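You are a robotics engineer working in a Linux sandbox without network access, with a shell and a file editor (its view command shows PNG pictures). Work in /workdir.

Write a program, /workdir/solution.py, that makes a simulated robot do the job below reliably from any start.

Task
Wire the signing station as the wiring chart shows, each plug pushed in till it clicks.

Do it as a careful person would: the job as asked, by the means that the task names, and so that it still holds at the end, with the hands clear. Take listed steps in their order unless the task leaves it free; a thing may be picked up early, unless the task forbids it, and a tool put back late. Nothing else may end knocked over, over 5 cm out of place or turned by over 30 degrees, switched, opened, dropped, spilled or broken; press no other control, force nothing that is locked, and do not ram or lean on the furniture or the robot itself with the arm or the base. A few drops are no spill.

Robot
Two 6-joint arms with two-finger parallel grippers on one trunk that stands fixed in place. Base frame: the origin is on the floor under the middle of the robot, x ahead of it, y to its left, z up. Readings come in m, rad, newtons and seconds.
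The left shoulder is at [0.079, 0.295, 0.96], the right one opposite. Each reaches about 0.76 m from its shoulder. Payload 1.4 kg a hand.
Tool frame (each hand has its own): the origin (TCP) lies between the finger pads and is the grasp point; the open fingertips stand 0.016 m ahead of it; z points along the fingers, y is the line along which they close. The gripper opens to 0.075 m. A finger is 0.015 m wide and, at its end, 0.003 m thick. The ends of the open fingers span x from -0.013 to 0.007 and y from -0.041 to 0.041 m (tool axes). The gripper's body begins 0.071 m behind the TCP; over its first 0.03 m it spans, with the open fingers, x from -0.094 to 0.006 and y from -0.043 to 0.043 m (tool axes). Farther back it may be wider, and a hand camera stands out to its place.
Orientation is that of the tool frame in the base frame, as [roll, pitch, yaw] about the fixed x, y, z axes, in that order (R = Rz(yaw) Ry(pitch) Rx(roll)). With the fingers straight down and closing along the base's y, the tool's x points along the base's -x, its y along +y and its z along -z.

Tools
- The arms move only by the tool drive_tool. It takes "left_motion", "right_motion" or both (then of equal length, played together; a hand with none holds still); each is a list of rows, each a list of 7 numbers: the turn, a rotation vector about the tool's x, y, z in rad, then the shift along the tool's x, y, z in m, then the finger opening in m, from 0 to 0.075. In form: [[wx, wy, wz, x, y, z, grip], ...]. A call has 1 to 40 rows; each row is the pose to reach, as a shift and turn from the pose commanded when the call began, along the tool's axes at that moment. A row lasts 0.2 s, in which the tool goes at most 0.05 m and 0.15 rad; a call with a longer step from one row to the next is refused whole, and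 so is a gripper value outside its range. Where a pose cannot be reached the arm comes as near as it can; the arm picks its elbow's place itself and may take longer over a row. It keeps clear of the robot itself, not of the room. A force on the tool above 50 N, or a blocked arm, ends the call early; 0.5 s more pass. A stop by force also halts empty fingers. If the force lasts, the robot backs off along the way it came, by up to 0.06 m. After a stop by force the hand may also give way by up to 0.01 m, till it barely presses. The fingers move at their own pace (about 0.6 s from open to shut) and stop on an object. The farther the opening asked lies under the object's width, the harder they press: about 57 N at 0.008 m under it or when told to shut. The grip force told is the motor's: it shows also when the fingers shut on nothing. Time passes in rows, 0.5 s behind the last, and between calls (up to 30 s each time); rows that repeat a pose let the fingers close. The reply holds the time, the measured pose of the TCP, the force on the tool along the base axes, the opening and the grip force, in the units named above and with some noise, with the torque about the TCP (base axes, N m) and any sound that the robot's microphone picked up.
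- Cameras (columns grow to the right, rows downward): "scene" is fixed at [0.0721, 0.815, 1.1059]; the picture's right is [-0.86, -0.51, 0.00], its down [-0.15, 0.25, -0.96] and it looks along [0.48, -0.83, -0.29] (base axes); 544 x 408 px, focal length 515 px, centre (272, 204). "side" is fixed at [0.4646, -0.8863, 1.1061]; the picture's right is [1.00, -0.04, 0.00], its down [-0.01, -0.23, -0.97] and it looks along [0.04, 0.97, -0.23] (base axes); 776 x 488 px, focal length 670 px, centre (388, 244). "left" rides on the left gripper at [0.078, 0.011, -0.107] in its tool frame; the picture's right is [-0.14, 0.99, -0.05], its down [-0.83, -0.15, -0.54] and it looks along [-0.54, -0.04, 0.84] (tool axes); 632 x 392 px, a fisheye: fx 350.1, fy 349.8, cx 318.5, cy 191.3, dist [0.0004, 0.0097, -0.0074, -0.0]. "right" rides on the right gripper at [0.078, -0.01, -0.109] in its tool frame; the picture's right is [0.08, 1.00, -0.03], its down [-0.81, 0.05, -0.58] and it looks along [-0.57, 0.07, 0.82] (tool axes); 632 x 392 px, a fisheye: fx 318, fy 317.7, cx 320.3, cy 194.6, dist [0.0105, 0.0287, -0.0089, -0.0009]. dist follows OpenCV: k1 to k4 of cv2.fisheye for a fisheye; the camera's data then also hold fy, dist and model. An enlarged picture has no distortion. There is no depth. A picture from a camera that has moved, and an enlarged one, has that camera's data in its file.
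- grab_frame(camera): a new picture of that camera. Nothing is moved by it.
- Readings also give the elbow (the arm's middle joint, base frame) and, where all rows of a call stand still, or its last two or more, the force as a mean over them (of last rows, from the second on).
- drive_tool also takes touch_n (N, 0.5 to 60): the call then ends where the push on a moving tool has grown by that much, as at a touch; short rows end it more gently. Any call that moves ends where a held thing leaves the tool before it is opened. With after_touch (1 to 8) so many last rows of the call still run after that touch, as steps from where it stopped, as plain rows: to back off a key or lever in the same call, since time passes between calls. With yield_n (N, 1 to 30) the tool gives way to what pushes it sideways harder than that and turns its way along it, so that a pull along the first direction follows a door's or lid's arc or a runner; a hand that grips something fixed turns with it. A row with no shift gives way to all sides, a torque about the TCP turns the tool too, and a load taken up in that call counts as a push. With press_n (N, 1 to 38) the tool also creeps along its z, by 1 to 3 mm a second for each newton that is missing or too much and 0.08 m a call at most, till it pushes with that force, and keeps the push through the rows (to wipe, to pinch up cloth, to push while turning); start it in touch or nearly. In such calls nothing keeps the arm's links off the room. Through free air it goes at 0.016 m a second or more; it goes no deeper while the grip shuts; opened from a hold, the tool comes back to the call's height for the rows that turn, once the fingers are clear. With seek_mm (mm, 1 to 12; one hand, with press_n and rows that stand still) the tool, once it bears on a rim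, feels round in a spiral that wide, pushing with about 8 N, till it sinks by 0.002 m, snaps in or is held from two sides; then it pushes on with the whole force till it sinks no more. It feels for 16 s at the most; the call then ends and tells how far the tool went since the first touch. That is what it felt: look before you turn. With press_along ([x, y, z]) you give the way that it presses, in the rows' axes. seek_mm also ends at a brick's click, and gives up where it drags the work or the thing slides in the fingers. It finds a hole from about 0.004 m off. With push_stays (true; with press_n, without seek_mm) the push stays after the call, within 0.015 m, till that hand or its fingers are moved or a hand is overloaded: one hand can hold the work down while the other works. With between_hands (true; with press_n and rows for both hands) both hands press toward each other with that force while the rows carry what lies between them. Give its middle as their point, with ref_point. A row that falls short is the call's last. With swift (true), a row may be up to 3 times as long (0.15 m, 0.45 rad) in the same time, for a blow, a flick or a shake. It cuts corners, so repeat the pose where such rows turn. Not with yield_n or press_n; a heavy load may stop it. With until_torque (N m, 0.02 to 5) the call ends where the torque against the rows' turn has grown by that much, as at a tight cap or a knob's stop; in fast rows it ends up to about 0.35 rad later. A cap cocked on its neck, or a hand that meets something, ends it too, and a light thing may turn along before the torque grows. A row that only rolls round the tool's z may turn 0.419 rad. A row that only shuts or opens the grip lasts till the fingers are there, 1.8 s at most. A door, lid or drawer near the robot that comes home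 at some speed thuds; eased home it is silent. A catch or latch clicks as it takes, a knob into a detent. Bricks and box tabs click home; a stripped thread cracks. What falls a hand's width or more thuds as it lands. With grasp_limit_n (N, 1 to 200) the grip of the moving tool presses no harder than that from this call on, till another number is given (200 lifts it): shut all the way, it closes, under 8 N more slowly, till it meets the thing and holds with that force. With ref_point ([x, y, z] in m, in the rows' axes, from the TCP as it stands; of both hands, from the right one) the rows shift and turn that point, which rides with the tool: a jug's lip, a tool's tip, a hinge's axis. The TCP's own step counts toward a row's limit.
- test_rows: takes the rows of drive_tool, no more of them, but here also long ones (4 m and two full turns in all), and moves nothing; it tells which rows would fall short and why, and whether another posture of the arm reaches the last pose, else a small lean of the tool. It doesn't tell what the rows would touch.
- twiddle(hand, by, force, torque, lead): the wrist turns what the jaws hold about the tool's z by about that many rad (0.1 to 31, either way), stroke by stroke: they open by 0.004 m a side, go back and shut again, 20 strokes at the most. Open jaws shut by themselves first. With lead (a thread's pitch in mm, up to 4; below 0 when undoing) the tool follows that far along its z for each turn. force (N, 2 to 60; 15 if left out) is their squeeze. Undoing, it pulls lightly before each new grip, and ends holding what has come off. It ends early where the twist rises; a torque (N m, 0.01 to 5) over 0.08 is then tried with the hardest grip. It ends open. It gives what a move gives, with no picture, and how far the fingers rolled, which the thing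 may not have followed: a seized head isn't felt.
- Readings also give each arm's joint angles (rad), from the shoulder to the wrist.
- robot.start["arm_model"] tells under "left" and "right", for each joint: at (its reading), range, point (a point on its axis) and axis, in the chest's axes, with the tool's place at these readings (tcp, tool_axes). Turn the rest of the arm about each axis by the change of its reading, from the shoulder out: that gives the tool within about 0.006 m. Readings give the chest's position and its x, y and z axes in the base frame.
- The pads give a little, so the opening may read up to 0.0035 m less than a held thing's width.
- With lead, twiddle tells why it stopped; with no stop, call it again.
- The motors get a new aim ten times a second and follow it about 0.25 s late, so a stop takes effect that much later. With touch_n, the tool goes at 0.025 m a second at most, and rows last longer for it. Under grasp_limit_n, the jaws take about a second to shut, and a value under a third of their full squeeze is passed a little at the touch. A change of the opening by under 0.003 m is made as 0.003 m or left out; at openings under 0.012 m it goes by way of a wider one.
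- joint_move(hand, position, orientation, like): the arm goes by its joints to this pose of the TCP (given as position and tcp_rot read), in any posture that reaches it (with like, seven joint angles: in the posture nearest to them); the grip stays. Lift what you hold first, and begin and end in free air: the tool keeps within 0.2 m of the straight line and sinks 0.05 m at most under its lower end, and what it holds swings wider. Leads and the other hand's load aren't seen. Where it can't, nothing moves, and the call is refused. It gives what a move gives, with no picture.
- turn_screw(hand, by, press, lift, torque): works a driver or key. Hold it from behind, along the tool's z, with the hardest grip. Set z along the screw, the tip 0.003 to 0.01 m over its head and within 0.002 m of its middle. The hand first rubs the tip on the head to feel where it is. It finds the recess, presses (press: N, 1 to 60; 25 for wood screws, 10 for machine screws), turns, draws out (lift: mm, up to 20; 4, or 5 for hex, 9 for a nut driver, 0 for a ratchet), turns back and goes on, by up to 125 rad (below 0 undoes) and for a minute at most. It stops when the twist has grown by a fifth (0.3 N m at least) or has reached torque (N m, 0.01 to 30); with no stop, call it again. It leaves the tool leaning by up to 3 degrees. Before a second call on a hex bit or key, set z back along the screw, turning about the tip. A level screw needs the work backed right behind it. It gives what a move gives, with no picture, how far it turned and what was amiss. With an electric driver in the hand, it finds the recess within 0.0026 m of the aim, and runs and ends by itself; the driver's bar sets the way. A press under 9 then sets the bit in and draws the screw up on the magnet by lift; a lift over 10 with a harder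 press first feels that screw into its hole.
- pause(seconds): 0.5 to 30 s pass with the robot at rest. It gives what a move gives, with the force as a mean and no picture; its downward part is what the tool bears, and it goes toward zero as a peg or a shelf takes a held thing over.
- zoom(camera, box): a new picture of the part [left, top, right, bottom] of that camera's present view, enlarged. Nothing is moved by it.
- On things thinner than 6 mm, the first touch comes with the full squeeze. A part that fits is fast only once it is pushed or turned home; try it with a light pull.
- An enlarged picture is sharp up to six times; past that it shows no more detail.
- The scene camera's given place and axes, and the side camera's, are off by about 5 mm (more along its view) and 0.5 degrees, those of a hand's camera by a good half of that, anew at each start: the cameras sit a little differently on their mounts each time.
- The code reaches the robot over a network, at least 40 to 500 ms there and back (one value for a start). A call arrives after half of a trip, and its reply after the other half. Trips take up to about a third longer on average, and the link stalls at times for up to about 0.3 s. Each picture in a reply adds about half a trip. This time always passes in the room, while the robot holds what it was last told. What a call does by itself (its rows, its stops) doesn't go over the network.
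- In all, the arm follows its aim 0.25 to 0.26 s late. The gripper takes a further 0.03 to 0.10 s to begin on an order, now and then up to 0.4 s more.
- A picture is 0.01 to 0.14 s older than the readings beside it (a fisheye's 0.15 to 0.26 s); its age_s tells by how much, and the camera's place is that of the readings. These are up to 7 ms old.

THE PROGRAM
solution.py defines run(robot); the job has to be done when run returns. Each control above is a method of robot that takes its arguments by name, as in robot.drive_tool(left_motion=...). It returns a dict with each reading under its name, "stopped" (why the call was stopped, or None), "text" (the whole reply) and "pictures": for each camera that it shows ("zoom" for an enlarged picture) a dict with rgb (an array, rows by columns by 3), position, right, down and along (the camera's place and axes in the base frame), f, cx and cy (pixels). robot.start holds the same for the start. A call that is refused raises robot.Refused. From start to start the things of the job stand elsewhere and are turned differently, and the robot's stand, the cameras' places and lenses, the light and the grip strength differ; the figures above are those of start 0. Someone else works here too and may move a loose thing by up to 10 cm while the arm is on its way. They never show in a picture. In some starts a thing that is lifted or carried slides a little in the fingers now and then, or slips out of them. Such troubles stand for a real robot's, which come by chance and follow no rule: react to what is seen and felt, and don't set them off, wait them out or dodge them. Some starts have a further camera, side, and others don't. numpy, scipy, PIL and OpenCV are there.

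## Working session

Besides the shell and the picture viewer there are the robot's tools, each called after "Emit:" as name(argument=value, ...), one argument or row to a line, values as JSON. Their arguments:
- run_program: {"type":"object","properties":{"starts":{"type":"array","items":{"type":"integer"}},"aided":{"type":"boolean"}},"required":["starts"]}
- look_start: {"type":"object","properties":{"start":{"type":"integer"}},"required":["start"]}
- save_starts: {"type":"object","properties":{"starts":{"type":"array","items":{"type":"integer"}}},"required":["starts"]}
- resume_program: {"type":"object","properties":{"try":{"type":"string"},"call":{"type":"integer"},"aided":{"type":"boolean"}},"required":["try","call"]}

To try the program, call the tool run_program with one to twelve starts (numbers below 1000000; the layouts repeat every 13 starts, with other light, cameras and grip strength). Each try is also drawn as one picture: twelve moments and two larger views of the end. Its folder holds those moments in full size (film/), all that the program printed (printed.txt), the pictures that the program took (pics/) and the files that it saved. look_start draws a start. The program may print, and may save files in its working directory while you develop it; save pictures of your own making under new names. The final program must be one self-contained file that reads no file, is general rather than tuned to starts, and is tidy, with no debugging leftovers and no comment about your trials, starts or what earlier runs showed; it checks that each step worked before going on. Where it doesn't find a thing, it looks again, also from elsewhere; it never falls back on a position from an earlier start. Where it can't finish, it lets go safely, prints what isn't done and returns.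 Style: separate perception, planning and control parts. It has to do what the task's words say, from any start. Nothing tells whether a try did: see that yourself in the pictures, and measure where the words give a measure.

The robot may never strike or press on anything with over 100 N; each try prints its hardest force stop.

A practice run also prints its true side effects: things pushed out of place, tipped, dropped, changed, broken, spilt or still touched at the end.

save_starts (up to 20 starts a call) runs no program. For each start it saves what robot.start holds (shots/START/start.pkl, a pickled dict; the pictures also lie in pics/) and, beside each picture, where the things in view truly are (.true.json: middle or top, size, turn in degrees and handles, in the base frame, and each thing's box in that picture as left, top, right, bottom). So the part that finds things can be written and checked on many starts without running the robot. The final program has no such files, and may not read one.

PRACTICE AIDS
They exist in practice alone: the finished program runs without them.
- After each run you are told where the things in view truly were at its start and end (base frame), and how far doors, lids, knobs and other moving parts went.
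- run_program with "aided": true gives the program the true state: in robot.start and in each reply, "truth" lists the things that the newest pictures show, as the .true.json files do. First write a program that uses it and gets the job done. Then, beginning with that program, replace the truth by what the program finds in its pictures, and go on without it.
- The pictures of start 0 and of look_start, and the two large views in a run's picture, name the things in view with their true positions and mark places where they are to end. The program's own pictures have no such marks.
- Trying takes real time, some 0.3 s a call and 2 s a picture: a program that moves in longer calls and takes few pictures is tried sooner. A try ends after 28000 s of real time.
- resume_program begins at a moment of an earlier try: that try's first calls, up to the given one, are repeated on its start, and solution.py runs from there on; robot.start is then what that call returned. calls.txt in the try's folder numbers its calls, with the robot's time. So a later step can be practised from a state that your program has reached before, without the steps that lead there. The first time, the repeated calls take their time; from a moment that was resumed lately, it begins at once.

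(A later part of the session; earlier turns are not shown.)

```bash
cd /workdir && ls dev dev/src runs | head -150 && wc -l dev/src/*
```

```text
dev:
an1.py
an2.py
an3.py
an4.py
an5.py
an6.py
an7.py
an8.py
ba3.py
base.py
bl.py
bl2.py
bl3.py
build.sh
dbg.py
dims.py
edge.py
geo.py
ih.py
kin.py
lay.py
lg.sh
mont.py
pd.py
pu.py
pv.py
pz.py
sfm.py
sfm2.py
sm.py
sol.py
sol_old.py
src
src_011
sub.py
sw.py
t1.py
w.py
x1.py
x2.py
x3.py
x4.py
x_common.py
x_resume.py
x_sweep.py

dev/src:
a_geom.py
b_shapes.py
c_percept.py
d_plugs.py
e_plan.py
f_control.py
g_job.py

runs:
002_start6
003_start0
004_start0
005_start0
006_start0
007_start1
007_start11
007_start12
007_start2
007_start3
007_start5
007_start7
007_start9
008_start0
008_start11
008_start2
009_start0
009_start11
009_start2
010_start0
010_start11
010_start2
011_start0
012_start0
012_start12
012_start3
012_start7
013_start7
014_start7
015_start0
  149 dev/src/a_geom.py
  153 dev/src/b_shapes.py
  361 dev/src/c_percept.py
  117 dev/src/d_plugs.py
   99 dev/src/e_plan.py
  158 dev/src/f_control.py
  317 dev/src/g_job.py
 1354 total
```

```bash
cd /workdir && cat dev/src/a_geom.py dev/src/b_shapes.py
```

```text
"""Wires the signing station as its chart shows, pushing every plug in till it clicks.

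The arms' own readings are degrees off, so the hand cameras calibrate them against the row of
devices, and all planning is done in the station frame: its origin lies on the table under the
middle of the hub's front, x points into the sockets, y to the left and z up.
"""
import itertools
from dataclasses import dataclass

import cv2
import numpy as np
from scipy import ndimage
from scipy.spatial import ConvexHull
from scipy.spatial.transform import Rotation

# ======================================================================================
# Geometry
# ======================================================================================

X, Y, Z = np.eye(3)


def rotation(vector):
    return cv2.Rodrigues(np.asarray(vector, float))[0]


def frame(axes=np.eye(3), origin=(0, 0, 0)):
    pose = np.eye(4)
    pose[:3, :3], pose[:3, 3] = axes, origin
    return pose


def inverse(pose):
    return frame(pose[:3, :3].T, -pose[:3, :3].T @ pose[:3, 3])


def apply(pose, points):
    return np.asarray(points, float) @ pose[:3, :3].T + pose[:3, 3]


def shifted(pose, shift):
    return frame(pose[:3, :3], pose[:3, 3] + shift)


def nudged(pose, step):
    """The pose shifted by step[:3] and turned about its own origin by step[3:]."""
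    return frame(rotation(step[3:6]) @ pose[:3, :3], pose[:3, 3] + step[:3])


def difference(pose, other):
    """The step that nudges `other` onto `pose`."""
    turn = Rotation.from_matrix(pose[:3, :3] @ other[:3, :3].T).as_rotvec()
    return np.r_[pose[:3, 3] - other[:3, 3], turn]


def squared_up(axes):
    return Rotation.from_matrix(np.asarray(axes, float)).as_matrix()


def unit(vectors):
    return vectors / np.maximum(np.linalg.norm(vectors, axis=-1, keepdims=True), 1e-12)


def ramp(values, low, high):
    return np.clip((values - low) / (high - low), 0, 1)


def heading(pose):
    return np.arctan2(pose[1, 0], pose[0, 0])


def grid(*ticks):
    return np.stack(np.meshgrid(*map(np.atleast_1d, ticks), indexing="ij"), -1).astype(float)


def cloud(*ticks):
    return grid(*ticks).reshape(-1, len(ticks))


def filled(parts):
    """Points spread through convex parts that are given by their corners."""
    return np.concatenate([((2 * part[:, None] + part) / 3).reshape(-1, 3) for part in parts]
                          + [np.empty((0, 3))])


def behind_box(points, eye, low, high):
    """Tells for each point whether the box lies between it and the eye."""
    ray = eye - points
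    ray = np.where(np.abs(ray) < 1e-9, 1e-9, ray)
    a, b = (low - points) / ray, (high - points) / ray
    enter, leave = np.minimum(a, b).max(-1), np.maximum(a, b).min(-1)
    return (leave > np.maximum(enter, 0)) & (enter < 1)


def box_outline(low, high, radius, eye, spacing):
    """Samples of a rounded box's outline as the eye sees it: rows of (point, along, outward)."""
    rays = cloud(*zip(low + radius, high - radius)) - eye
    view = np.linalg.svd(rays.mean(0, keepdims=True))[2]
    rim = rays[ConvexHull(rays @ view[1:].T / (rays @ view[:1].T)).vertices]
    following = np.roll(rim, -1, 0)
    outward = unit(np.cross(rim, following))
    outward *= -np.sign(outward @ rays.mean(0))[:, None]
    samples = []
    for start, end, out, previous in zip(rim, following, outward, np.roll(outward, 1, 0)):
        bend = unit(out + previous)
        samples.append((eye + start + radius * bend, np.cross(bend, unit(start)), bend))
        count = 1 + int(np.linalg.norm(np.cross(end, unit(start))) / spacing)
        samples += [(eye + start + share * (end - start) + radius * out, unit(end - start), out)
                    for share in (np.arange(count) + 0.5) / count]
    return np.array(samples)


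class Kinematics:
    """One arm as its motors report it."""

    JOINTS = [0, 1, 3, 4, 5, 6]

    def __init__(self, start, side):
        model = start["arm_model"][side]
        chest = np.array(start["chest position"])
        self.rest = np.array(model["at"])[self.JOINTS]
        self.axes = unit(np.array(model["axis"])[self.JOINTS])
        self.points = np.array(model["point"])[self.JOINTS] + chest
        self.limits = np.array(model["range"])[self.JOINTS].T
        self.tool = frame(squared_up(np.transpose(model["tool_axes"])), model["tcp"] + chest)

    def forward(self, joints):
        """The tool's pose in the base frame, and its Jacobian."""
        pose, axes, points = np.eye(4), [], []
        for axis, point, angle in zip(self.axes, self.points, joints - self.rest):
            axes.append(pose[:3, :3] @ axis)
            points.append(apply(pose, point))
            turn = rotation(axis * angle)
            pose = pose @ frame(turn, point - turn @ point)
        pose = pose @ self.tool
        return pose, np.c_[np.cross(axes, pose[:3, 3] - points), axes].T

    def solve(self, pose, joints, forward=None):
        """The joint angles near `joints` that bring the tool to the pose, or nearest to it."""
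        for _ in range(60):
            reached, jacobian = (forward or self.forward)(joints)
            miss = difference(pose, reached)
            if np.abs(miss).max() < 1e-6:
                break
            step = np.linalg.solve(jacobian.T @ jacobian + 1e-5 * np.eye(6), jacobian.T @ miss)
            joints = np.clip(joints + step / max(1, np.abs(step).max() / 0.3), *self.limits)
        return joints


# ======================================================================================
# Shapes of the equipment (m; sizes are multiplied by the measured scale)
# ======================================================================================

# Left to right: tablet, screen, hub, router, reader. Middle (y), width, depth.
DEVICES = np.array([(0.3147, 0.1142, 0.09), (0.18, 0.0953, 0.07), (0.0, 0.2005, 0.1),
                    (-0.185, 0.1048, 0.09), (-0.3073, 0.0807, 0.1)])
DEVICE_HEIGHT, DEVICE_RADIUS = 0.0577, 0.004

# Left to right: the device, the place along it (y) and the kind of each socket.
SOCKETS = [(0, 0, "usb"), (1, 0, "video"), (2, 0.072, "video"), (2, 0.024, "usb"),
           (2, -0.024, "usb"), (2, -0.072, "network"), (3, 0, "network"), (4, 0, "usb")]
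SOCKET_HEIGHT, LABEL_HEIGHT = 0.0376, 0.018
RIMS = {"usb": (0.01343, 0.00613), "video": (0.01531, 0.00611), "network": (0.01315, 0.00952)}

# Length, width and height of a plug's body and of its metal nose.
KINDS = {"white": "usb", "red": "usb", "yellow": "video", "blue": "network"}
BODIES = {"usb": (0.0305, 0.017, 0.01), "video": (0.0305, 0.02, 0.011),
          "network": (0.0305, 0.015, 0.0128)}
NOSES = {"usb": (0.01, 0.012, 0.0045), "video": (0.01, 0.014, 0.0045),
         "network": (0.014, 0.0117, 0.008)}
PLUG_RADIUS, BOOT_LENGTH, BOOT_RADIUS, CORD_RADIUS = 0.0016, 0.011, 0.0039, 0.0023

# A finger in slices along the tool's z: z, least x, greatest x, thickness.
FINGER = np.array([(0.016, -0.005, 0.004, 0.003), (0.0, -0.018, 0.006, 0.0055),
                   (-0.02, -0.033, 0.007, 0.013), (-0.045, -0.06, 0.009, 0.025),
                   (-0.06, -0.094, 0.012, 0.03)])
PALM = [cloud((-0.094, 0.012), (-0.055, 0.055), (-0.05, -0.09)),
        cloud((-0.08, -0.015), (-0.035, 0.035), (-0.09, -0.16))]
CAMERA_BODY = cloud((0.06, 0.105), (-0.03, 0.03), (-0.095, -0.14))
FINGERTIP, FULLY_OPEN = 0.016 * Z, 0.075


def device_boxes(scale):
    return [(y * Y - width / 2 * scale * Y, y * Y + np.array([depth, width / 2, DEVICE_HEIGHT]) * scale)
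            for y, width, depth in DEVICES]


def socket_middle(index, scale):
    device, along, _ = SOCKETS[index]
    return np.array([0, DEVICES[device, 0] + along * scale, SOCKET_HEIGHT * scale])


def rim_outline(index, scale):
    """Samples along the light rim of a socket: rows of (point, along, outward)."""
    width, height = np.array(RIMS[SOCKETS[index][2]]) * scale
    middle, samples = socket_middle(index, scale), []
    for side in (-1, 1):
        samples += [(middle + (0, share * width, side * height / 2), Y, side * Z)
                    for share in np.linspace(-0.36, 0.36, 5)]
        samples += [(middle + (0, side * width / 2, share * height), Z, side * Y)
                    for share in np.linspace(-0.22, 0.22, 3)]
    return np.array(samples)


def station_outline(eye, scale):
    """The parts of the devices' outlines that stand out against the table."""
    boxes, pieces, foot = device_boxes(scale), [], 0.3 * DEVICE_RADIUS
    for low, high in boxes:
        samples = box_outline(low - 0.01 * Z, high, DEVICE_RADIUS, eye, 0.003)
        pieces.append(samples[(samples[:, 0, 2] > DEVICE_RADIUS) & (samples[:, 0, 0] < 0.05)])
        feet = [(p, Y, -X) for p in cloud(0, np.arange(low[1] + 0.005, high[1] - 0.004, 0.004), foot)]
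        for y, out in ((low[1], -Y), (high[1], Y)):
            feet += [(p, X, out) for p in cloud(np.arange(0.005, 0.05, 0.004), y, foot)]
        pieces.append(np.array(feet))
    samples = np.concatenate(pieces)
    beside = samples[:, 0] + 0.002 * samples[:, 2]
    ground = eye + (beside - eye) * (eye[2] / np.maximum(eye[2] - beside[:, 2:], 1e-3))
    shown = ground[:, 0] < 0.12
    for low, high in boxes:
        shown &= ~behind_box(ground, eye, low + 3e-4, high - 3e-4)
        shown &= ~behind_box(samples[:, 0], eye, low + 0.0015, high - 0.0015)
    return samples[shown]


def finger_parts(gap):
    """Corner points of convex pieces that make up both fingers, in the tool frame."""
    return [np.array([(x, side * (gap / 2 + y), z) for z, back, front, thick in FINGER[k:k + 2]
                      for x in (back, front) for y in (0.0006, 0.0006 + thick)])
            for side in (1, -1) for k in range(len(FINGER) - 1)]


def finger_section(z):
    """The least x, greatest x and thickness of a finger at these places along the tool's z."""
    return (np.interp(-z, -FINGER[:, 0], FINGER[:, k]) for k in (1, 2, 3))


def in_fingers(points, gap, margin):
    """Tells for each point in the tool frame whether it lies in a finger or close to one."""
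    x, y, z = np.moveaxis(points, -1, 0)
    back, front, thick = finger_section(z)
    return ((z < FINGER[0, 0] + margin) & (back - 3 * margin < x) & (x < front + margin)
            & (np.abs(np.abs(y) - (gap + thick) / 2) < thick / 2 + margin))


@dataclass(eq=False)
class Plug:
    """A plug whose frame lies in the middle of its body, with x toward the nose and z up."""

    colour: str
    scale: float
    pose: np.ndarray = None

    @property
    def half(self):
        return np.array(BODIES[KINDS[self.colour]]) * self.scale / 2

    @property
    def nose(self):
        return np.array(NOSES[KINDS[self.colour]]) * self.scale

    @property
    def middle(self):
        return self.pose[:3, 3]

    @property
    def tip(self):
        return apply(self.pose, (self.half[0] + self.nose[0]) * X)

    def at(self, pose):
        return Plug(self.colour, self.scale, pose)

    def level(self):
        return self.at(frame(rotation(heading(self.pose) * Z), self.middle))

    def before(self, socket, depth):
        """This plug in line with a socket, its tip `depth` beyond the device's front."""
        place = socket_middle(socket, self.scale) + (depth - self.half[0] - self.nose[0]) * X
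        return self.at(frame(origin=place))

    def seated(self, socket):
        return self.before(socket, self.nose[0] - 0.0015)

    def parts(self):
        """Corner points of the body, the nose and the boot."""
        corners = cloud((-1, 1), (-1, 1), (-1, 1))
        boot = np.array([BOOT_LENGTH / 2, BOOT_RADIUS, BOOT_RADIUS]) * self.scale
        return [apply(self.pose, part) for part in (
            corners * self.half, (corners + X) * self.nose / 2 + self.half * X,
            (corners - X) * boot - self.half * X)]

    def outline(self, eye):
        """The samples of the body's outline that the boot and the cord do not cross."""
        eye = apply(inverse(self.pose), eye)
        samples = box_outline(-self.half, self.half, PLUG_RADIUS * self.scale, eye, 0.0008)
        cord = np.array([self.half[0] + 0.03, 0.0052, 0.0052])
        beyond = samples[:, 0] + 0.06 * unit(samples[:, 0] - eye)
        samples = samples[~behind_box(beyond, eye, -cord, cord * (Y + Z) - self.half * X)]
        samples = samples @ self.pose[:3, :3].T
        samples[:, 0] += self.middle
        return samples
```

```bash
cd /workdir && cat dev/src/c_percept.py
```

```text
# ======================================================================================
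# Perception
# ======================================================================================


TINTS = {"yellow": (0.5, 0.5, -1), "red": (1, -0.5, -0.5), "blue": (-1, 0, 1)}


def camera_frame(data):
    return frame(squared_up(np.c_[data["right"], data["down"], data["along"]]), data["position"])


class Picture:
    """An enlarged (pinhole) picture of a hand camera. Calibration.locate gives it its poses."""

    def __init__(self, data, side, joints, gap, mount):
        self.rgb = np.asarray(data["rgb"], np.float32)
        self.focal, self.centre = data["f"], np.array([data["cx"], data["cy"]]) - 0.5
        self.side, self.joints, self.gap, self.mount = side, joints, gap, mount
        self.camera = self.tool = None
        self.sockets = []
        hand = self.silhouette(finger_parts(gap) + PALM, mount)
        self.free = np.pad(1 - hand[1:-1, 1:-1], 1)
        self.room = cv2.distanceTransform(self.free, cv2.DIST_L2, 3)
        self.table_colour = self.find_table_colour()
        smooth = cv2.GaussianBlur(self.rgb, (0, 0), 1)
        self.balanced = smooth * (np.float32([0.8, 1, 0.8]) / self.table_colour)
        red, green, blue = cv2.split(self.balanced)
        self.grey = self.rgb.mean(2)
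        self.table = ramp(green - np.maximum(red, blue), 0, 0.14)
        most, least = self.balanced.max(2) + 0.05, self.balanced.min(2)
        tints = {"yellow": np.minimum(red, green) - blue, "red": red - np.maximum(green, blue),
                 "blue": blue - red}
        self.colours = {name: ramp(tint / most, 0.2, 0.45) * ramp(tint, 0.1, 0.4)
                        for name, tint in tints.items()}
        self.colours["white"] = ramp(least / most, 0.72, 0.8) * ramp(least - 0.4 * self.table, 0.5, 1.25)

    def find_table_colour(self):
        """The commonest colour in the half of the picture that faces away from the hand."""
        pixels = cv2.resize(self.rgb[:len(self.rgb) // 2], (48, 24), interpolation=cv2.INTER_AREA)
        pixels = pixels.reshape(-1, 3) + 1
        greenness = pixels[:, 1] - pixels[:, ::2].mean(1)
        greenness[pixels.max(1) > 2 * pixels.min(1)] = 0
        return np.median(pixels[greenness >= 0.6 * np.percentile(greenness, 90).clip(0)], 0)

    def plug_maps(self, colour):
        """A map that is high outside plugs of this colour, and an image that shows their edges."""
        if colour != "white":
            return 1 - self.colours[colour], self.rgb @ np.float32(TINTS[colour])[:, None]
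        red, green, blue = cv2.split(self.balanced + 0.01)
        shaded = ramp(np.maximum(red, blue) / green, 0.84, 0.95) * ramp(np.log(self.balanced.min(2)), -1.2, -0.3)
        return 1 - (self.colours[colour] + shaded) / 2, self.rgb

    def project(self, points, camera=None):
        """Pixels and depths of points, given in the frame in which `camera` is."""
        local = apply(inverse(self.camera if camera is None else camera), points)
        depth = local[..., 2]
        return self.focal * local[..., :2] / np.maximum(depth, 1e-3)[..., None] + self.centre, depth

    def silhouette(self, parts, camera=None):
        mask = np.zeros(self.rgb.shape[:2], np.uint8)
        for part in parts:
            pixels = np.clip(self.project(part, camera)[0], -2e4, 2e4).round().astype(np.int32)
            cv2.fillConvexPoly(mask, cv2.convexHull(pixels), 1)
        return mask

    def shows(self, points):
        """Tells for each point whether it lies in the picture with no finger before it."""
        local = apply(self.mount @ inverse(self.camera), points)[:, None]
        rays = local + np.arange(0, 0.4, 0.002)[:, None] * unit(self.mount[:3, 3] - local)
        hidden = (in_fingers(rays, self.gap, 0.0007) & (rays[..., 2] > -0.09)).any(1)
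        return ~hidden & (np.abs(self.project(points)[0] - self.centre) < self.centre - 4).all(1)

    def normals(self, samples, camera):
        """Pixels, depths and outward directions in the picture of an outline's samples."""
        pixels, depth = self.project(samples[:, 0], camera)
        along, out = (self.project(samples[:, 0] + 1e-4 * samples[:, k], camera)[0] - pixels
                      for k in (1, 2))
        normal = unit(along)[:, ::-1] * (1, -1)
        return pixels, depth, normal * np.sign((normal * out).sum(1, keepdims=True))

    def slopes(self, points, normals, camera):
        """How many pixels each point's image moves along its normal as the point moves."""
        local = apply(inverse(camera), points)
        inward = -(normals * local[:, :2]).sum(1) / local[:, 2]
        return (np.c_[normals, inward] * self.focal / local[:, 2:]) @ camera[:3, :3].T


def sample(image, pixels):
    """The image's values at pixels of any array shape; zero outside the picture."""
    flat = np.clip(pixels, -9, 9999).astype(np.float32).reshape(-1, 2)
    padded = np.pad(flat, ((0, 1024 - len(flat) % 1024), (0, 0))).reshape(-1, 1024, 2)
    values = cv2.remap(image, padded, None, cv2.INTER_LINEAR)
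    return values.reshape(-1, *image.shape[2:])[:len(flat)].reshape(pixels.shape[:-1] + image.shape[2:])


def profiles(image, pixels, normals, steps, width):
    """The image along each normal, as a mean over a strip."""
    across = normals[:, None, None, ::-1] * (1, -1) * np.linspace(-width, width, 5)[:, None]
    lines = pixels[:, None] + steps[:, None] * normals[:, None]
    return sample(image, lines[:, :, None] + across).mean(2)


def peaks(curves, steps, preference):
    """The place and height of each curve's preferred peak; the height is 0 where there is none."""
    best = (curves * preference).argmax(1).clip(1, len(steps) - 2)
    before, top, after = (curves[np.arange(len(curves)), best + k] for k in (-1, 0, 1))
    fine = (before - after) / np.minimum(before - 2 * top + after, -1e-9) / 2
    return steps[best] + fine.clip(-1, 1) * (steps[1] - steps[0]), top * (np.abs(fine) <= 0.5)


def peak_place(score):
    """The row and column of a map's highest point, to a fraction of a cell."""
    row, column = np.unravel_index(score.argmax(), score.shape)
    return np.array([peaks(line[None], np.arange(len(line)), 1)[0][0]
                     for line in (score[:, column], score[row])])


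def correlate(image, pattern, seen):
    """How well the pattern fits the seen parts of the image at each shift, and its share seen."""
    def total(a, b):
        return cv2.matchTemplate(np.float32(seen * a), np.float32(b), cv2.TM_CCORR).astype(float)

    image, ones = image - image.mean(), np.ones_like(pattern)
    count, a, b = total(1, ones) + 0.1, total(image, ones), total(1, pattern)
    spread = (total(image ** 2, ones) - a * a / count) * (total(1, pattern ** 2) - b * b / count)
    return (total(image, pattern) - a * b / count) / np.sqrt(spread.clip(0) + 1), b / pattern.sum()


def find_edges(outside, detail, pixels, normals, reach):
    """Seeks along each normal, `reach` pixels each way, where the map `outside` (0 to 1) rises.

    Returns the offsets at which the image `detail` changes most there, and which were found.
    """
    farthest = np.ceil(reach.max(initial=0)) + 5
    steps = np.arange(-farthest, farthest + 0.1, 0.5)
    rise = 10 * ndimage.gaussian_filter1d(profiles(outside, pixels, normals, steps, 2), 4, 1, order=1)
    nearness = np.exp(-(steps / reach[:, None]) ** 2) * (np.abs(steps) <= reach[:, None] + 1)
    rough = (rise * nearness).argmax(1)
    change = ndimage.gaussian_filter1d(profiles(detail, pixels, normals, steps, 2), 2, 1, order=1)
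    offsets, strength = peaks(np.linalg.norm(change, axis=2), steps,
                              np.exp(-((steps - steps[rough, None]) / 5) ** 4))
    return offsets, (rise[np.arange(len(rough)), rough] > 0.15) & (strength > 0)


def find_rim(picture, camera, outline, reach, free):
    """Finds a socket's light rim within `reach` (m) of its expected outline.

    Returns the samples of the outline that were seen and their pixels, or None.
    """
    cell, middle = 0.00025, outline[:, 0].mean(0)
    half = np.abs(outline[:, 0] - middle).max(0)[1:]
    margin = int(reach / cell) + 2
    extent = np.round((half + 0.0015) / cell).astype(int) + margin
    face = grid(0, *(np.arange(-count, count + 1) * cell for count in extent))[0]
    pixels, depth = picture.project(face + middle, camera)
    resolution = picture.focal / depth.mean()
    if depth.min() < 0.05 or resolution * unit(middle - camera[:3, 3])[0] < 1100:
        return None
    seen = sample(free, pixels)
    thin = cv2.morphologyEx(np.log(sample(picture.grey, pixels) + 8), cv2.MORPH_TOPHAT, np.ones((9, 9)))
    beyond = (np.abs(face[margin:-margin, margin:-margin, 1:]) - half).max(2)
    score, share = correlate(thin, np.exp(-(beyond / 0.0006) ** 2), seen)
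    score *= np.clip(share / 0.45, 0, 1)
    if score.max() < 0.6:
        return None
    moved = outline.copy()
    moved[:, 0, 1:] += (peak_place(score) - margin) * cell
    pixels, _, normals = picture.normals(moved, camera)
    steps = np.arange(-6, 6.1, 0.25)
    light = profiles(picture.grey, pixels, normals, steps, 0.0008 * resolution) ** 2.2
    ridge = -ndimage.gaussian_filter1d(light, 4.5, axis=1, order=2)
    offsets, strength = peaks(ridge, steps, np.exp(-(steps / 4) ** 4))
    found = (sample(free, pixels) > 0.99) & (np.abs(offsets) < 1 + 0.0003 * resolution)
    if found.sum() < 5:
        return None
    found &= strength > 0.3 * np.median(strength[found])
    return outline[found], (pixels + normals * offsets[:, None])[found]


def station_cues(picture, scale):
    """Pairs of a map of the picture (0 to 1) and the station's points at which it should be high."""
    red, _, blue = cv2.split(picture.balanced)
    shade = picture.balanced.mean(2)
    plain, dark = ((1 - picture.table) * ramp(shade, *limits) for limits in ((1.1, 0.8), (0.75, 0.55)))
    navy = ramp((blue - red) / (blue + 0.1), 0.15, 0.35)
    strokes = cv2.morphologyEx(np.log(cv2.GaussianBlur(picture.grey, (0, 0), 0.6) + 8),
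                               cv2.MORPH_TOPHAT, np.ones((7, 7)))
    lettering = ramp(cv2.GaussianBlur(strokes, (0, 0), 0.006 * picture.focal), 0.03, 0.15)
    fronts, tops, ground = [], [], []
    for low, high in device_boxes(scale):
        ys = np.linspace(low[1] + 0.005, high[1] - 0.005, int((high[1] - low[1]) / 0.015))
        fronts.append(cloud(0, ys, (0.005, 0.047)))
        tops.append(cloud((0.012, 0.025), ys, high[2]))
        ground.append(cloud((-0.006, -0.025), ys, 0))
    ground.append(cloud((0, 0.02), (0.39, 0.41, -0.365, -0.385), 0))
    below = np.array([socket_middle(k, scale) * Y for k in range(len(SOCKETS))])[:, None]
    labels = below + cloud(0, np.linspace(-0.017, 0.017, 8), LABEL_HEIGHT) * scale
    blanks = below + np.r_[cloud(0, (-0.024, 0.024), LABEL_HEIGHT), cloud(0, (-0.012, 0.012), (0.007, 0.027))] * scale
    screen = cloud(0.062, DEVICES[1, 0] + np.linspace(-0.035, 0.035, 5), (0.075, 0.095, 0.115))
    return [(picture.table, np.concatenate(ground)), (plain, np.r_[fronts[0], fronts[4]]),
            (dark * (1 - navy), np.concatenate(fronts[1:3] + tops[1:3])),
            (navy, np.r_[fronts[3], tops[3]]), (ramp(shade, 0.9, 1.2), screen),
            (lettering, np.concatenate(labels)), (plain * (1 - lettering), np.concatenate(blanks))]


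def search_station(picture, camera, spread, scale):
    """The step of the camera, within the covariance `spread`, under which the devices fit best."""
    cues = [((2.5 * cue - 1.5) * picture.free, points) for cue, points in station_cues(picture, scale)]
    random, root = np.random.default_rng(0), np.linalg.cholesky(spread + 1e-10 * np.eye(6))

    def rate(draws):
        steps = draws @ root.T
        axes = np.float32(Rotation.from_rotvec(steps[:, 3:]).as_matrix() @ camera[:3, :3])
        score = -(draws ** 2).sum(1)
        for cue, points in cues:
            local = np.float32(points - (camera[:3, 3] + steps[:, None, :3])) @ axes
            pixels = picture.focal * local[..., :2] / np.maximum(local[..., 2:], 1e-3)
            score += sample(cue, pixels + picture.centre).sum(1)
        return score

    draws = 1.3 * random.normal(size=(6000, 6))
    draws = draws[np.argsort(-rate(draws))[:300]]
    scores = rate(draws)
    for round_ in range(60):
        leaders = np.argsort(-scores)[random.integers(300 - 5 * round_, size=300)]
        first, second = draws[random.integers(300, size=(2, 300))]
        trials = draws[leaders] + random.uniform(0.05, 0.7, (300, 1)) * (first - second)
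        rated = rate(trials)
        draws[rated > scores] = trials[rated > scores]
        scores = np.maximum(scores, rated)
    return root @ draws[scores.argmax()], scores.max()


class Calibration:
    """A Kalman filter over the station's place and scale and the errors of both arms.

    Each arm has joint offsets, joint errors that grow with the angle, and an offset and lean of
    its camera. The play in the joints is estimated anew for every picture.
    """

    STATION = np.array([0.53, 0.0, 0.741, 0.0, 1.0])
    STATION_SPREAD = [0.045, 0.12, 0.01, 0.17, 0.04]
    ARM_SPREAD = [0.03, 0.03, 0.04, 0.06, 0.06, 0.05] + [0.015] * 6 + [0.001] * 3 + [0.006] * 3
    PLAY = np.array([0.003, 0.002, 0.003, 0.003, 0.003, 0.003])
    TYPICAL_JOINTS = np.array([0.2, 0.5, 1.9, 0.4, 1.7, 0.2])

    def __init__(self, arms):
        self.arms = arms
        count = len(self.ARM_SPREAD)
        self.slots = {side: np.r_[:5, 5 + k * count:5 + (k + 1) * count] for k, side in enumerate(arms)}
        self.state = np.r_[self.STATION, np.zeros(2 * count)]
        precision = np.diag(np.array(self.STATION_SPREAD + 2 * self.ARM_SPREAD) ** -2.0)
        for side, arm in arms.items():
            tip = arm.forward(self.TYPICAL_JOINTS)[1][:3] / 0.007
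            offsets = self.slots[side][5:11]
            precision[np.ix_(offsets, offsets)] += tip.T @ tip
        self.spread = np.linalg.inv(precision)

    @property
    def scale(self):
        return self.state[4]

    @property
    def station(self):
        """The station frame in the base frame."""
        return frame(rotation(self.state[3] * Z), self.state[:3])

    def forward(self, side, joints, values=None):
        """The tool's true pose in the station frame at these readings, and its Jacobian."""
        values = np.r_[self.state[self.slots[side]], np.zeros(6)] if values is None else values
        station, offsets, gains, lean, play = np.split(values, [5, 11, 17, 23])
        pose, jacobian = self.arms[side].forward(
            joints + offsets + gains * (joints - self.TYPICAL_JOINTS) + play)
        base = inverse(frame(rotation(station[3] * Z), station[:3]))
        return base @ pose @ nudged(np.eye(4), lean), np.kron(np.eye(2), base[:3, :3]) @ jacobian

    def camera(self, picture, values):
        """The camera's pose, and how it and the scale change with the values."""
        def place(v):
            return self.forward(picture.side, picture.joints, v)[0] @ picture.mount
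        pose = place(values)
        steps = 1e-6 * np.eye(len(values))
        change = np.transpose([difference(place(values + step), pose) for step in steps])
        return pose, np.vstack([change, steps[4]]) / 1e-6

    def locate(self, picture, covered=(), taken=()):
        """Sets the picture's true poses, and learns from it if it shows enough of the station.

        `covered` are convex parts in the tool frame that hide the view, `taken` plugged sockets.
        """
        slots = np.r_[self.slots[picture.side], len(self.state) + np.arange(6)]
        state = np.r_[self.state, np.zeros(6)]
        spread = np.pad(self.spread, (0, 6))
        spread[-6:, -6:] = np.diag(self.PLAY ** 2)
        own = spread[np.ix_(slots, slots)]
        camera, change = self.camera(picture, state[slots])
        picture.camera, picture.tool = camera, camera @ inverse(picture.mount)
        free = np.float32(picture.room > 0.006 * picture.focal) * (1 - picture.silhouette(covered, picture.mount))
        doubt = (change @ own @ change.T)[:6, :6]
        shift = np.zeros(len(slots))
        if np.trace(doubt[3:, 3:]) > 0.02 ** 2:
            step, picture.score = search_station(picture, camera, doubt, self.scale)
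            for _ in range(3):
                reached, change = self.camera(picture, state[slots] + shift)
                wanted = difference(nudged(camera, step), reached) + change[:6] @ shift
                shift = own @ change[:6].T @ np.linalg.solve(change[:6] @ own @ change[:6].T, wanted)
        sockets = {}
        for stage, reach in enumerate((0.008, 0.005, 0.003, 0.002, 0.0015)):
            camera, change = self.camera(picture, state[slots] + shift)
            scale = self.scale + shift[4]
            if stage in (1, 3):
                sockets = {k: find_rim(picture, camera, rim_outline(k, scale), reach, free)
                           for k in range(len(SOCKETS)) if k not in taken}
                sockets = {k: rim for k, rim in sockets.items() if rim}
            slopes, misses, errors, sought = self.measure(picture, camera, scale, reach, sockets, free)
            slopes = slopes @ change
            misses = misses + slopes @ shift
            for _ in range(4):
                left = misses - slopes @ shift
                weights = errors ** -2.0 / (1 + (left / (reach / 3)) ** 2) ** 2
                precision = slopes.T @ (weights[:, None] * slopes)
                shift = np.linalg.solve(precision + np.linalg.inv(own), slopes.T @ (weights * misses))
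        fitting = np.sum(np.abs(left) < 0.001)
        picture.stats = fitting, len(left), sought, shift @ np.linalg.solve(own, shift), shift[-6:]
        if fitting < max(10, 0.4 * sought) and not (sockets and fitting >= 0.4 * sought):
            return False
        gain = spread[:, slots] @ np.linalg.inv(own)
        self.state = (state + gain @ shift)[:-6]
        spread -= gain @ (own - np.linalg.inv(precision + np.linalg.inv(own))) @ gain.T
        self.spread = (spread + spread.T)[:-6, :-6] / 2
        picture.tool = self.forward(picture.side, picture.joints, state[slots] + shift)[0]
        picture.camera, picture.sockets = picture.tool @ picture.mount, sockets
        return True

    @staticmethod
    def measure(picture, camera, scale, reach, sockets, free):
        """How far (m) the seen edges and sockets lie from the expected ones.

        Returns their slopes by camera pose and scale, the misses, their errors, and how many were
        sought.
        """
        samples = station_outline(camera[:3, 3], scale)
        pixels, depth, normals = picture.normals(samples, camera)
        shown = (depth > 0.05) & (sample(free, pixels) * sample(picture.room, pixels) > 0.02 * picture.focal)
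        samples, pixels, depth, normals = samples[shown], pixels[shown], depth[shown], normals[shown]
        offsets, found = find_edges(picture.table, picture.rgb, pixels, normals,
                                    np.maximum(reach * picture.focal / depth, 2))
        edges = samples[found], (pixels + normals * offsets[:, None])[found]
        samples, seen = map(np.concatenate, zip(edges, *sockets.values()))
        points, (pixels, _, normals) = samples[:, 0], picture.normals(samples, camera)
        slopes = picture.slopes(points, normals, camera)
        resolution, slopes = np.linalg.norm(slopes, axis=1), unit(slopes)
        device = (np.abs(points[:, 1:2] - DEVICES[:, 0]) - DEVICES[:, 1] / 2).argmin(1)
        growth = (slopes * (points - np.outer(DEVICES[device, 0], Y))).sum(1) / scale
        errors = np.where(np.arange(len(points)) < found.sum(), np.hypot(0.002, 2 / resolution),
                          np.hypot(0.0001, 0.4 / resolution))
        return (np.c_[-slopes, np.cross(slopes, points - camera[:3, 3]), growth],
                ((seen - pixels) * normals).sum(1) / resolution, errors, shown.sum())
```

```bash
cd /workdir && cat dev/src/d_plugs.py dev/src/e_plan.py
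```

```text
def find_mount(picture):
    """The camera's pose on the tool that puts both open fingertips where they are seen, or None."""
    dull = 1 - np.max(list(picture.colours.values()), 0)
    fingers = dull * (1 - picture.table) * ramp(picture.balanced.mean(2), 0.85, 0.55)
    tips = cloud(0.004, np.array([-1, 1]) * (picture.gap / 2 + 0.0015), 0.014)
    mount = picture.mount
    for _ in range(3):
        pixels, depth = picture.project(tips, mount)
        model = cv2.GaussianBlur(np.float32(picture.silhouette(finger_parts(picture.gap), mount)), (0, 0), 2)
        radius, slopes, misses = int(0.006 * picture.focal / depth.mean()), [], []
        for tip, pixel in zip(tips, pixels):
            window = grid(*[np.arange(-2 * radius, 2 * radius + 1)] * 2) + pixel
            score, _ = correlate(sample(fingers, window), sample(model, window[radius:-radius, radius:-radius]),
                                 sample(np.ones_like(model), window))
            if score.max() < 0.85:
                return None
            slope = picture.slopes(np.array([tip, tip]), np.eye(2), mount)
            slopes.append(np.c_[-slope, np.cross(slope, tip - mount[:3, 3])])
            misses.append(peak_place(score) - radius)
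        slopes, spread = np.concatenate(slopes), np.repeat([0.003, 0.006], 3)
        misses = np.concatenate(misses) + slopes @ difference(mount, picture.mount)
        mount = nudged(picture.mount, np.linalg.solve(slopes.T @ slopes + np.diag(spread ** -2), slopes.T @ misses))
    return mount


def fit_plug(picture, guess, spread, reaches=(0.004, 0.0025, 0.0015, 0.001)):
    """Fits a plug to its outline. `spread` tells how far off the guess may be, in its own axes.

    Returns the plug and the share of its visible outline that fits.
    """
    axes = np.kron(np.eye(2), guess.pose[:3, :3])
    prior = axes @ np.diag(np.asarray(spread) ** -2.0) @ axes.T
    maps, plug, step = picture.plug_maps(guess.colour), guess, np.zeros(6)
    for reach in reaches:
        samples = plug.outline(picture.camera[:3, 3])
        pixels, depth, normals = picture.normals(samples, picture.camera)
        shown = picture.shows(samples[:, 0])
        if shown.sum() < 12 or depth.min() < 0.04:
            return guess, 0
        offsets, found = find_edges(*maps, pixels, normals, np.maximum(reach * picture.focal / depth, 1.5))
        found &= shown
        slopes = picture.slopes(samples[found, 0], normals[found], picture.camera)
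        resolution, slopes = np.linalg.norm(slopes, axis=1), unit(slopes)
        slopes = np.c_[slopes, np.cross(samples[found, 0] - plug.middle, slopes)]
        misses, errors = offsets[found] / resolution + slopes @ step, np.hypot(0.0002, 0.6 / resolution)
        for _ in range(5):
            left = misses - slopes @ step
            weights = errors ** -2 / (1 + (left / np.maximum(errors, reach - 0.001)) ** 2) ** 2
            step = np.linalg.solve(slopes.T @ (weights[:, None] * slopes) + prior, slopes.T @ (weights * misses))
        plug = guess.at(nudged(guess.pose, step))
    return plug, np.sum(np.abs(left) < 1.5 * errors) / shown.sum()


def track_plug(picture, guess, spread):
    """The plug near its guessed pose, or None; it may have slid or turned a little."""
    plug, fitting = fit_plug(picture, guess, spread)
    for step in np.r_[np.eye(6), -np.eye(6)] * (0.005, 0.004, 0.004, 0.2, 0.25, 0.2):
        if fitting > 0.7:
            break
        other = fit_plug(picture, guess.at(guess.pose @ nudged(np.eye(4), step)), 2 * np.asarray(spread))
        plug, fitting = other if other[1] > fitting + 0.1 else (plug, fitting)
    picture.fitting = fitting  #DBG
    return plug if fitting > 0.45 else None


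def table_in_view(picture, scale, raised):
    """Marks the pixels in which neither the hand, a device nor a raised plug hides the table."""
    hiding = [cloud(*zip(low, high + 0.08 * Z)) for low, high in device_boxes(scale)]
    hiding += [part for plug in raised for part in plug.parts()]
    hiding = [part for part in hiding if picture.project(part)[1].max() > 0.02]
    return np.float32(picture.free * (1 - picture.silhouette(hiding)))


def find_plugs(picture, colour, scale, raised=()):
    """The plugs of one colour that lie on the table, the clearest first."""
    shape, cell = Plug(colour, scale), 0.002
    length, width, height = shape.half
    seen = table_in_view(picture, scale, raised)
    tint = ramp(picture.colours[colour], 0.2, 0.8)
    places = grid(np.arange(-0.4, 0, cell), np.arange(-0.55, 0.55, cell), 1.5 * height)[:, :, 0]
    thick = cv2.blur(sample(tint * seen, picture.project(places)[0]), (5, 5)) > 0.85
    places = places[thick] - 0.5 * height * Z
    places = places[::1 + len(places) // 1500]
    along = np.linspace(-length + 0.002, length - 0.002, 6)
    inside = np.r_[cloud(along, (0.002 - width, width - 0.002), height),
                   cloud(-length - np.linspace(0.002, 0.016, 8), 0, 0.001)]
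    around = np.r_[cloud(along[1:-1], (-width - 0.006, width + 0.006), 0),
                   cloud(-length - 0.008, (-0.009, 0.009), 0),
                   cloud(length + np.array([0.006, 0.011, 0.016]), (-0.001, 0.001), height)]
    yaws = np.linspace(-np.pi, np.pi, 40, endpoint=False)
    signed, scores = (2 * tint - 1) * seen, np.zeros((len(places), len(yaws)))
    for k, yaw in enumerate(yaws):
        for sign, points in ((1, inside), (-1, around)):
            pixels = picture.project(places[:, None] + points @ rotation(yaw * Z).T)[0]
            scores[:, k] += sign * sample(signed, pixels).mean(1) / 2
    plugs = []
    while scores.size and scores.max() > 0.6:
        place, k = np.unravel_index(scores.argmax(), scores.shape)
        plug, fitting = fit_plug(picture, shape.at(frame(rotation(yaws[k] * Z), places[place])),
                                 (0.004, 0.004, 0.001, 0.04, 0.04, 0.15))
        if fitting > 0.5:
            plugs.append((plug, fitting * scores.max()))
        scores[np.linalg.norm(places - places[place], axis=1) < 0.012] = 0
        scores[(np.abs(apply(inverse(plug.pose), places)) < (0.035, 0.012, 1)).all(1) & (fitting > 0.5)] = 0
    return [plug for plug, _ in sorted(plugs, key=lambda found: -found[1])]


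def find_cords(picture, scale, plugs):
    """For each colour, points on top of the cord where it lies on the table."""
    around = np.ones((1 + int(0.015 * picture.focal),) * 2)
    seen = cv2.erode(table_in_view(picture, scale, plugs), around)
    places = cloud(np.arange(-0.4, 0, 0.002), np.arange(-0.55, 0.55, 0.002), CORD_RADIUS)
    pixels = picture.project(places)[0]
    return {colour: places[sample(tint * seen, pixels) > 0.5] + CORD_RADIUS * Z
            for colour, tint in picture.colours.items()}


# ======================================================================================
# Planning
# ======================================================================================


def hand_pose(position, yaw, lean):
    """A tool pose whose fingers point down and, by `lean`, toward the heading `yaw`."""
    return frame(rotation(yaw * Z) @ rotation(-lean * Y) @ np.diag([-1.0, 1, -1]), position)


@dataclass
class Grasp:
    """A tool pose in a plug's frame, the opening to come with and the width to close on."""

    plug: Plug
    hold: np.ndarray
    opening: float
    width: float
    play: float
    cost: float

    def tool(self, plug):
        return plug.level().pose @ self.hold


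@dataclass
class Scene:
    """What stands in the way: devices, seated plugs, and the loose plugs and cords on the table."""

    scale: float
    seated: list
    loose: list
    cords: dict

    def is_clear(self, tool, opening, margin):
        """Tells whether the hand keeps off the devices, the seated plugs and the table."""
        boxes = device_boxes(self.scale)
        boxes += [(low + 0.055 * X, high + 0.075 * Z) for low, high in boxes]
        boxes += [(filled(plug.parts()).min(0) * (X + Y), filled(plug.parts()).max(0)) for plug in self.seated]
        points = apply(tool, filled(finger_parts(opening) + PALM + [CAMERA_BODY]))
        return (apply(tool, CAMERA_BODY)[:, 2].min() > 0.015 + margin and not any(
            ((points > low - margin) & (points < high + margin)).all(1).any() for low, high in boxes))

    def around(self, plug, own_cord=True):
        """Points of the loose things other than this plug."""
        cords = [points for colour, points in self.cords.items() if own_cord or colour != plug.colour]
        return np.concatenate(cords + [filled(other.parts()) for other in self.loose if other is not plug])

    def grasps(self, plug, places, leans, turns):
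        """The grasps that leave the fingers room, the best first; earlier choices are preferred."""
        found, around = [], apply(inverse(plug.level().pose), self.around(plug))
        for choice in itertools.product(*map(enumerate, (places, leans, turns, (0.0028, 0.006)))):
            ranks, (along, lean, turn, height) = zip(*choice)
            half = plug.half[1] if abs(along) < plug.half[0] else BOOT_RADIUS
            hold = hand_pose((along, 0, height - plug.half[2]), turn, lean) @ frame(origin=-FINGERTIP)
            x, y, z = apply(inverse(hold), around[around[:, 2] > height - plug.half[2]]).T
            back, front, thick = finger_section(z)
            near = (back - 0.003 < x) & (x < front + 0.003)
            left, right = (np.min((side * y - thick - half)[near & (side * y > 0)], initial=0.016) / 2
                           for side in (1, -1))
            play, (left, right) = min(left, right), np.maximum([left, right], 0.0015)
            cost = np.dot(ranks, (0.3, 1, 2, 2.5)) + 1500 * max(0.004 - play, 0)
            grasp = Grasp(plug, hold @ frame(origin=(left - right) / 2 * Y), 2 * half + left + right,
                          2 * half, play, cost)
            if self.is_clear(grasp.tool(plug), grasp.opening, 0.004):
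                found.append(grasp)
        return sorted(found, key=lambda grasp: grasp.cost)

    def plugging_grasps(self, plug):
        """Grasps from behind, with which the plug can be pushed into a socket."""
        grasps = self.grasps(plug, (-0.004, -0.007, -0.001, -0.01, 0.002), (0.45, 0.36), (0,))
        return [grasp for grasp in grasps if grasp.play > 0.0015]

    def shifting_grasps(self, plug):
        """Any grasps, also by the boot, with which the plug can be laid down somewhere else."""
        return self.grasps(plug, (-0.002, -0.008, 0.005, -0.013, 0.011, -0.024), (0.25, 0, 0.5), (0, np.pi))

    def free_places(self, plug, socket):
        """Poses for a plug on the table near its socket with room around it, the best first."""
        around, places = self.around(plug, own_cord=False), []
        ideal = socket_middle(socket, self.scale) * Y - 0.085 * X + plug.half[2] * Z
        for yaw in np.array([0, 0.5, 1]) * np.sign(heading(plug.pose)):
            for shift in cloud(np.arange(-0.05, 0.031, 0.01), np.arange(-0.07, 0.071, 0.01), 0):
                pose = frame(rotation(yaw * Z), ideal + shift)
                beyond = np.abs(apply(inverse(pose), around)[:, :2]) - (0.03, plug.half[1])
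                room = np.min(beyond.max(1), initial=0.025)
                places.append((np.linalg.norm(shift) + 0.05 * abs(yaw) - 6 * room, pose))
        return [pose for _, pose in sorted(places, key=lambda place: place[0])]


def pair_up(plugs, sockets, scale):
    """Gives each loose plug of a lead one of its open sockets, so that the cord does not cross."""
    if len(plugs) == len(sockets) == 2:
        leftward = Y + sum(plug.pose[:3, 1] for plug in plugs)
        return list(zip(sorted(plugs, key=lambda plug: -plug.middle @ leftward), sockets))
    return [(plug, min(sockets, key=lambda k: np.linalg.norm(socket_middle(k, scale) - plug.middle)))
            for plug in plugs]
```

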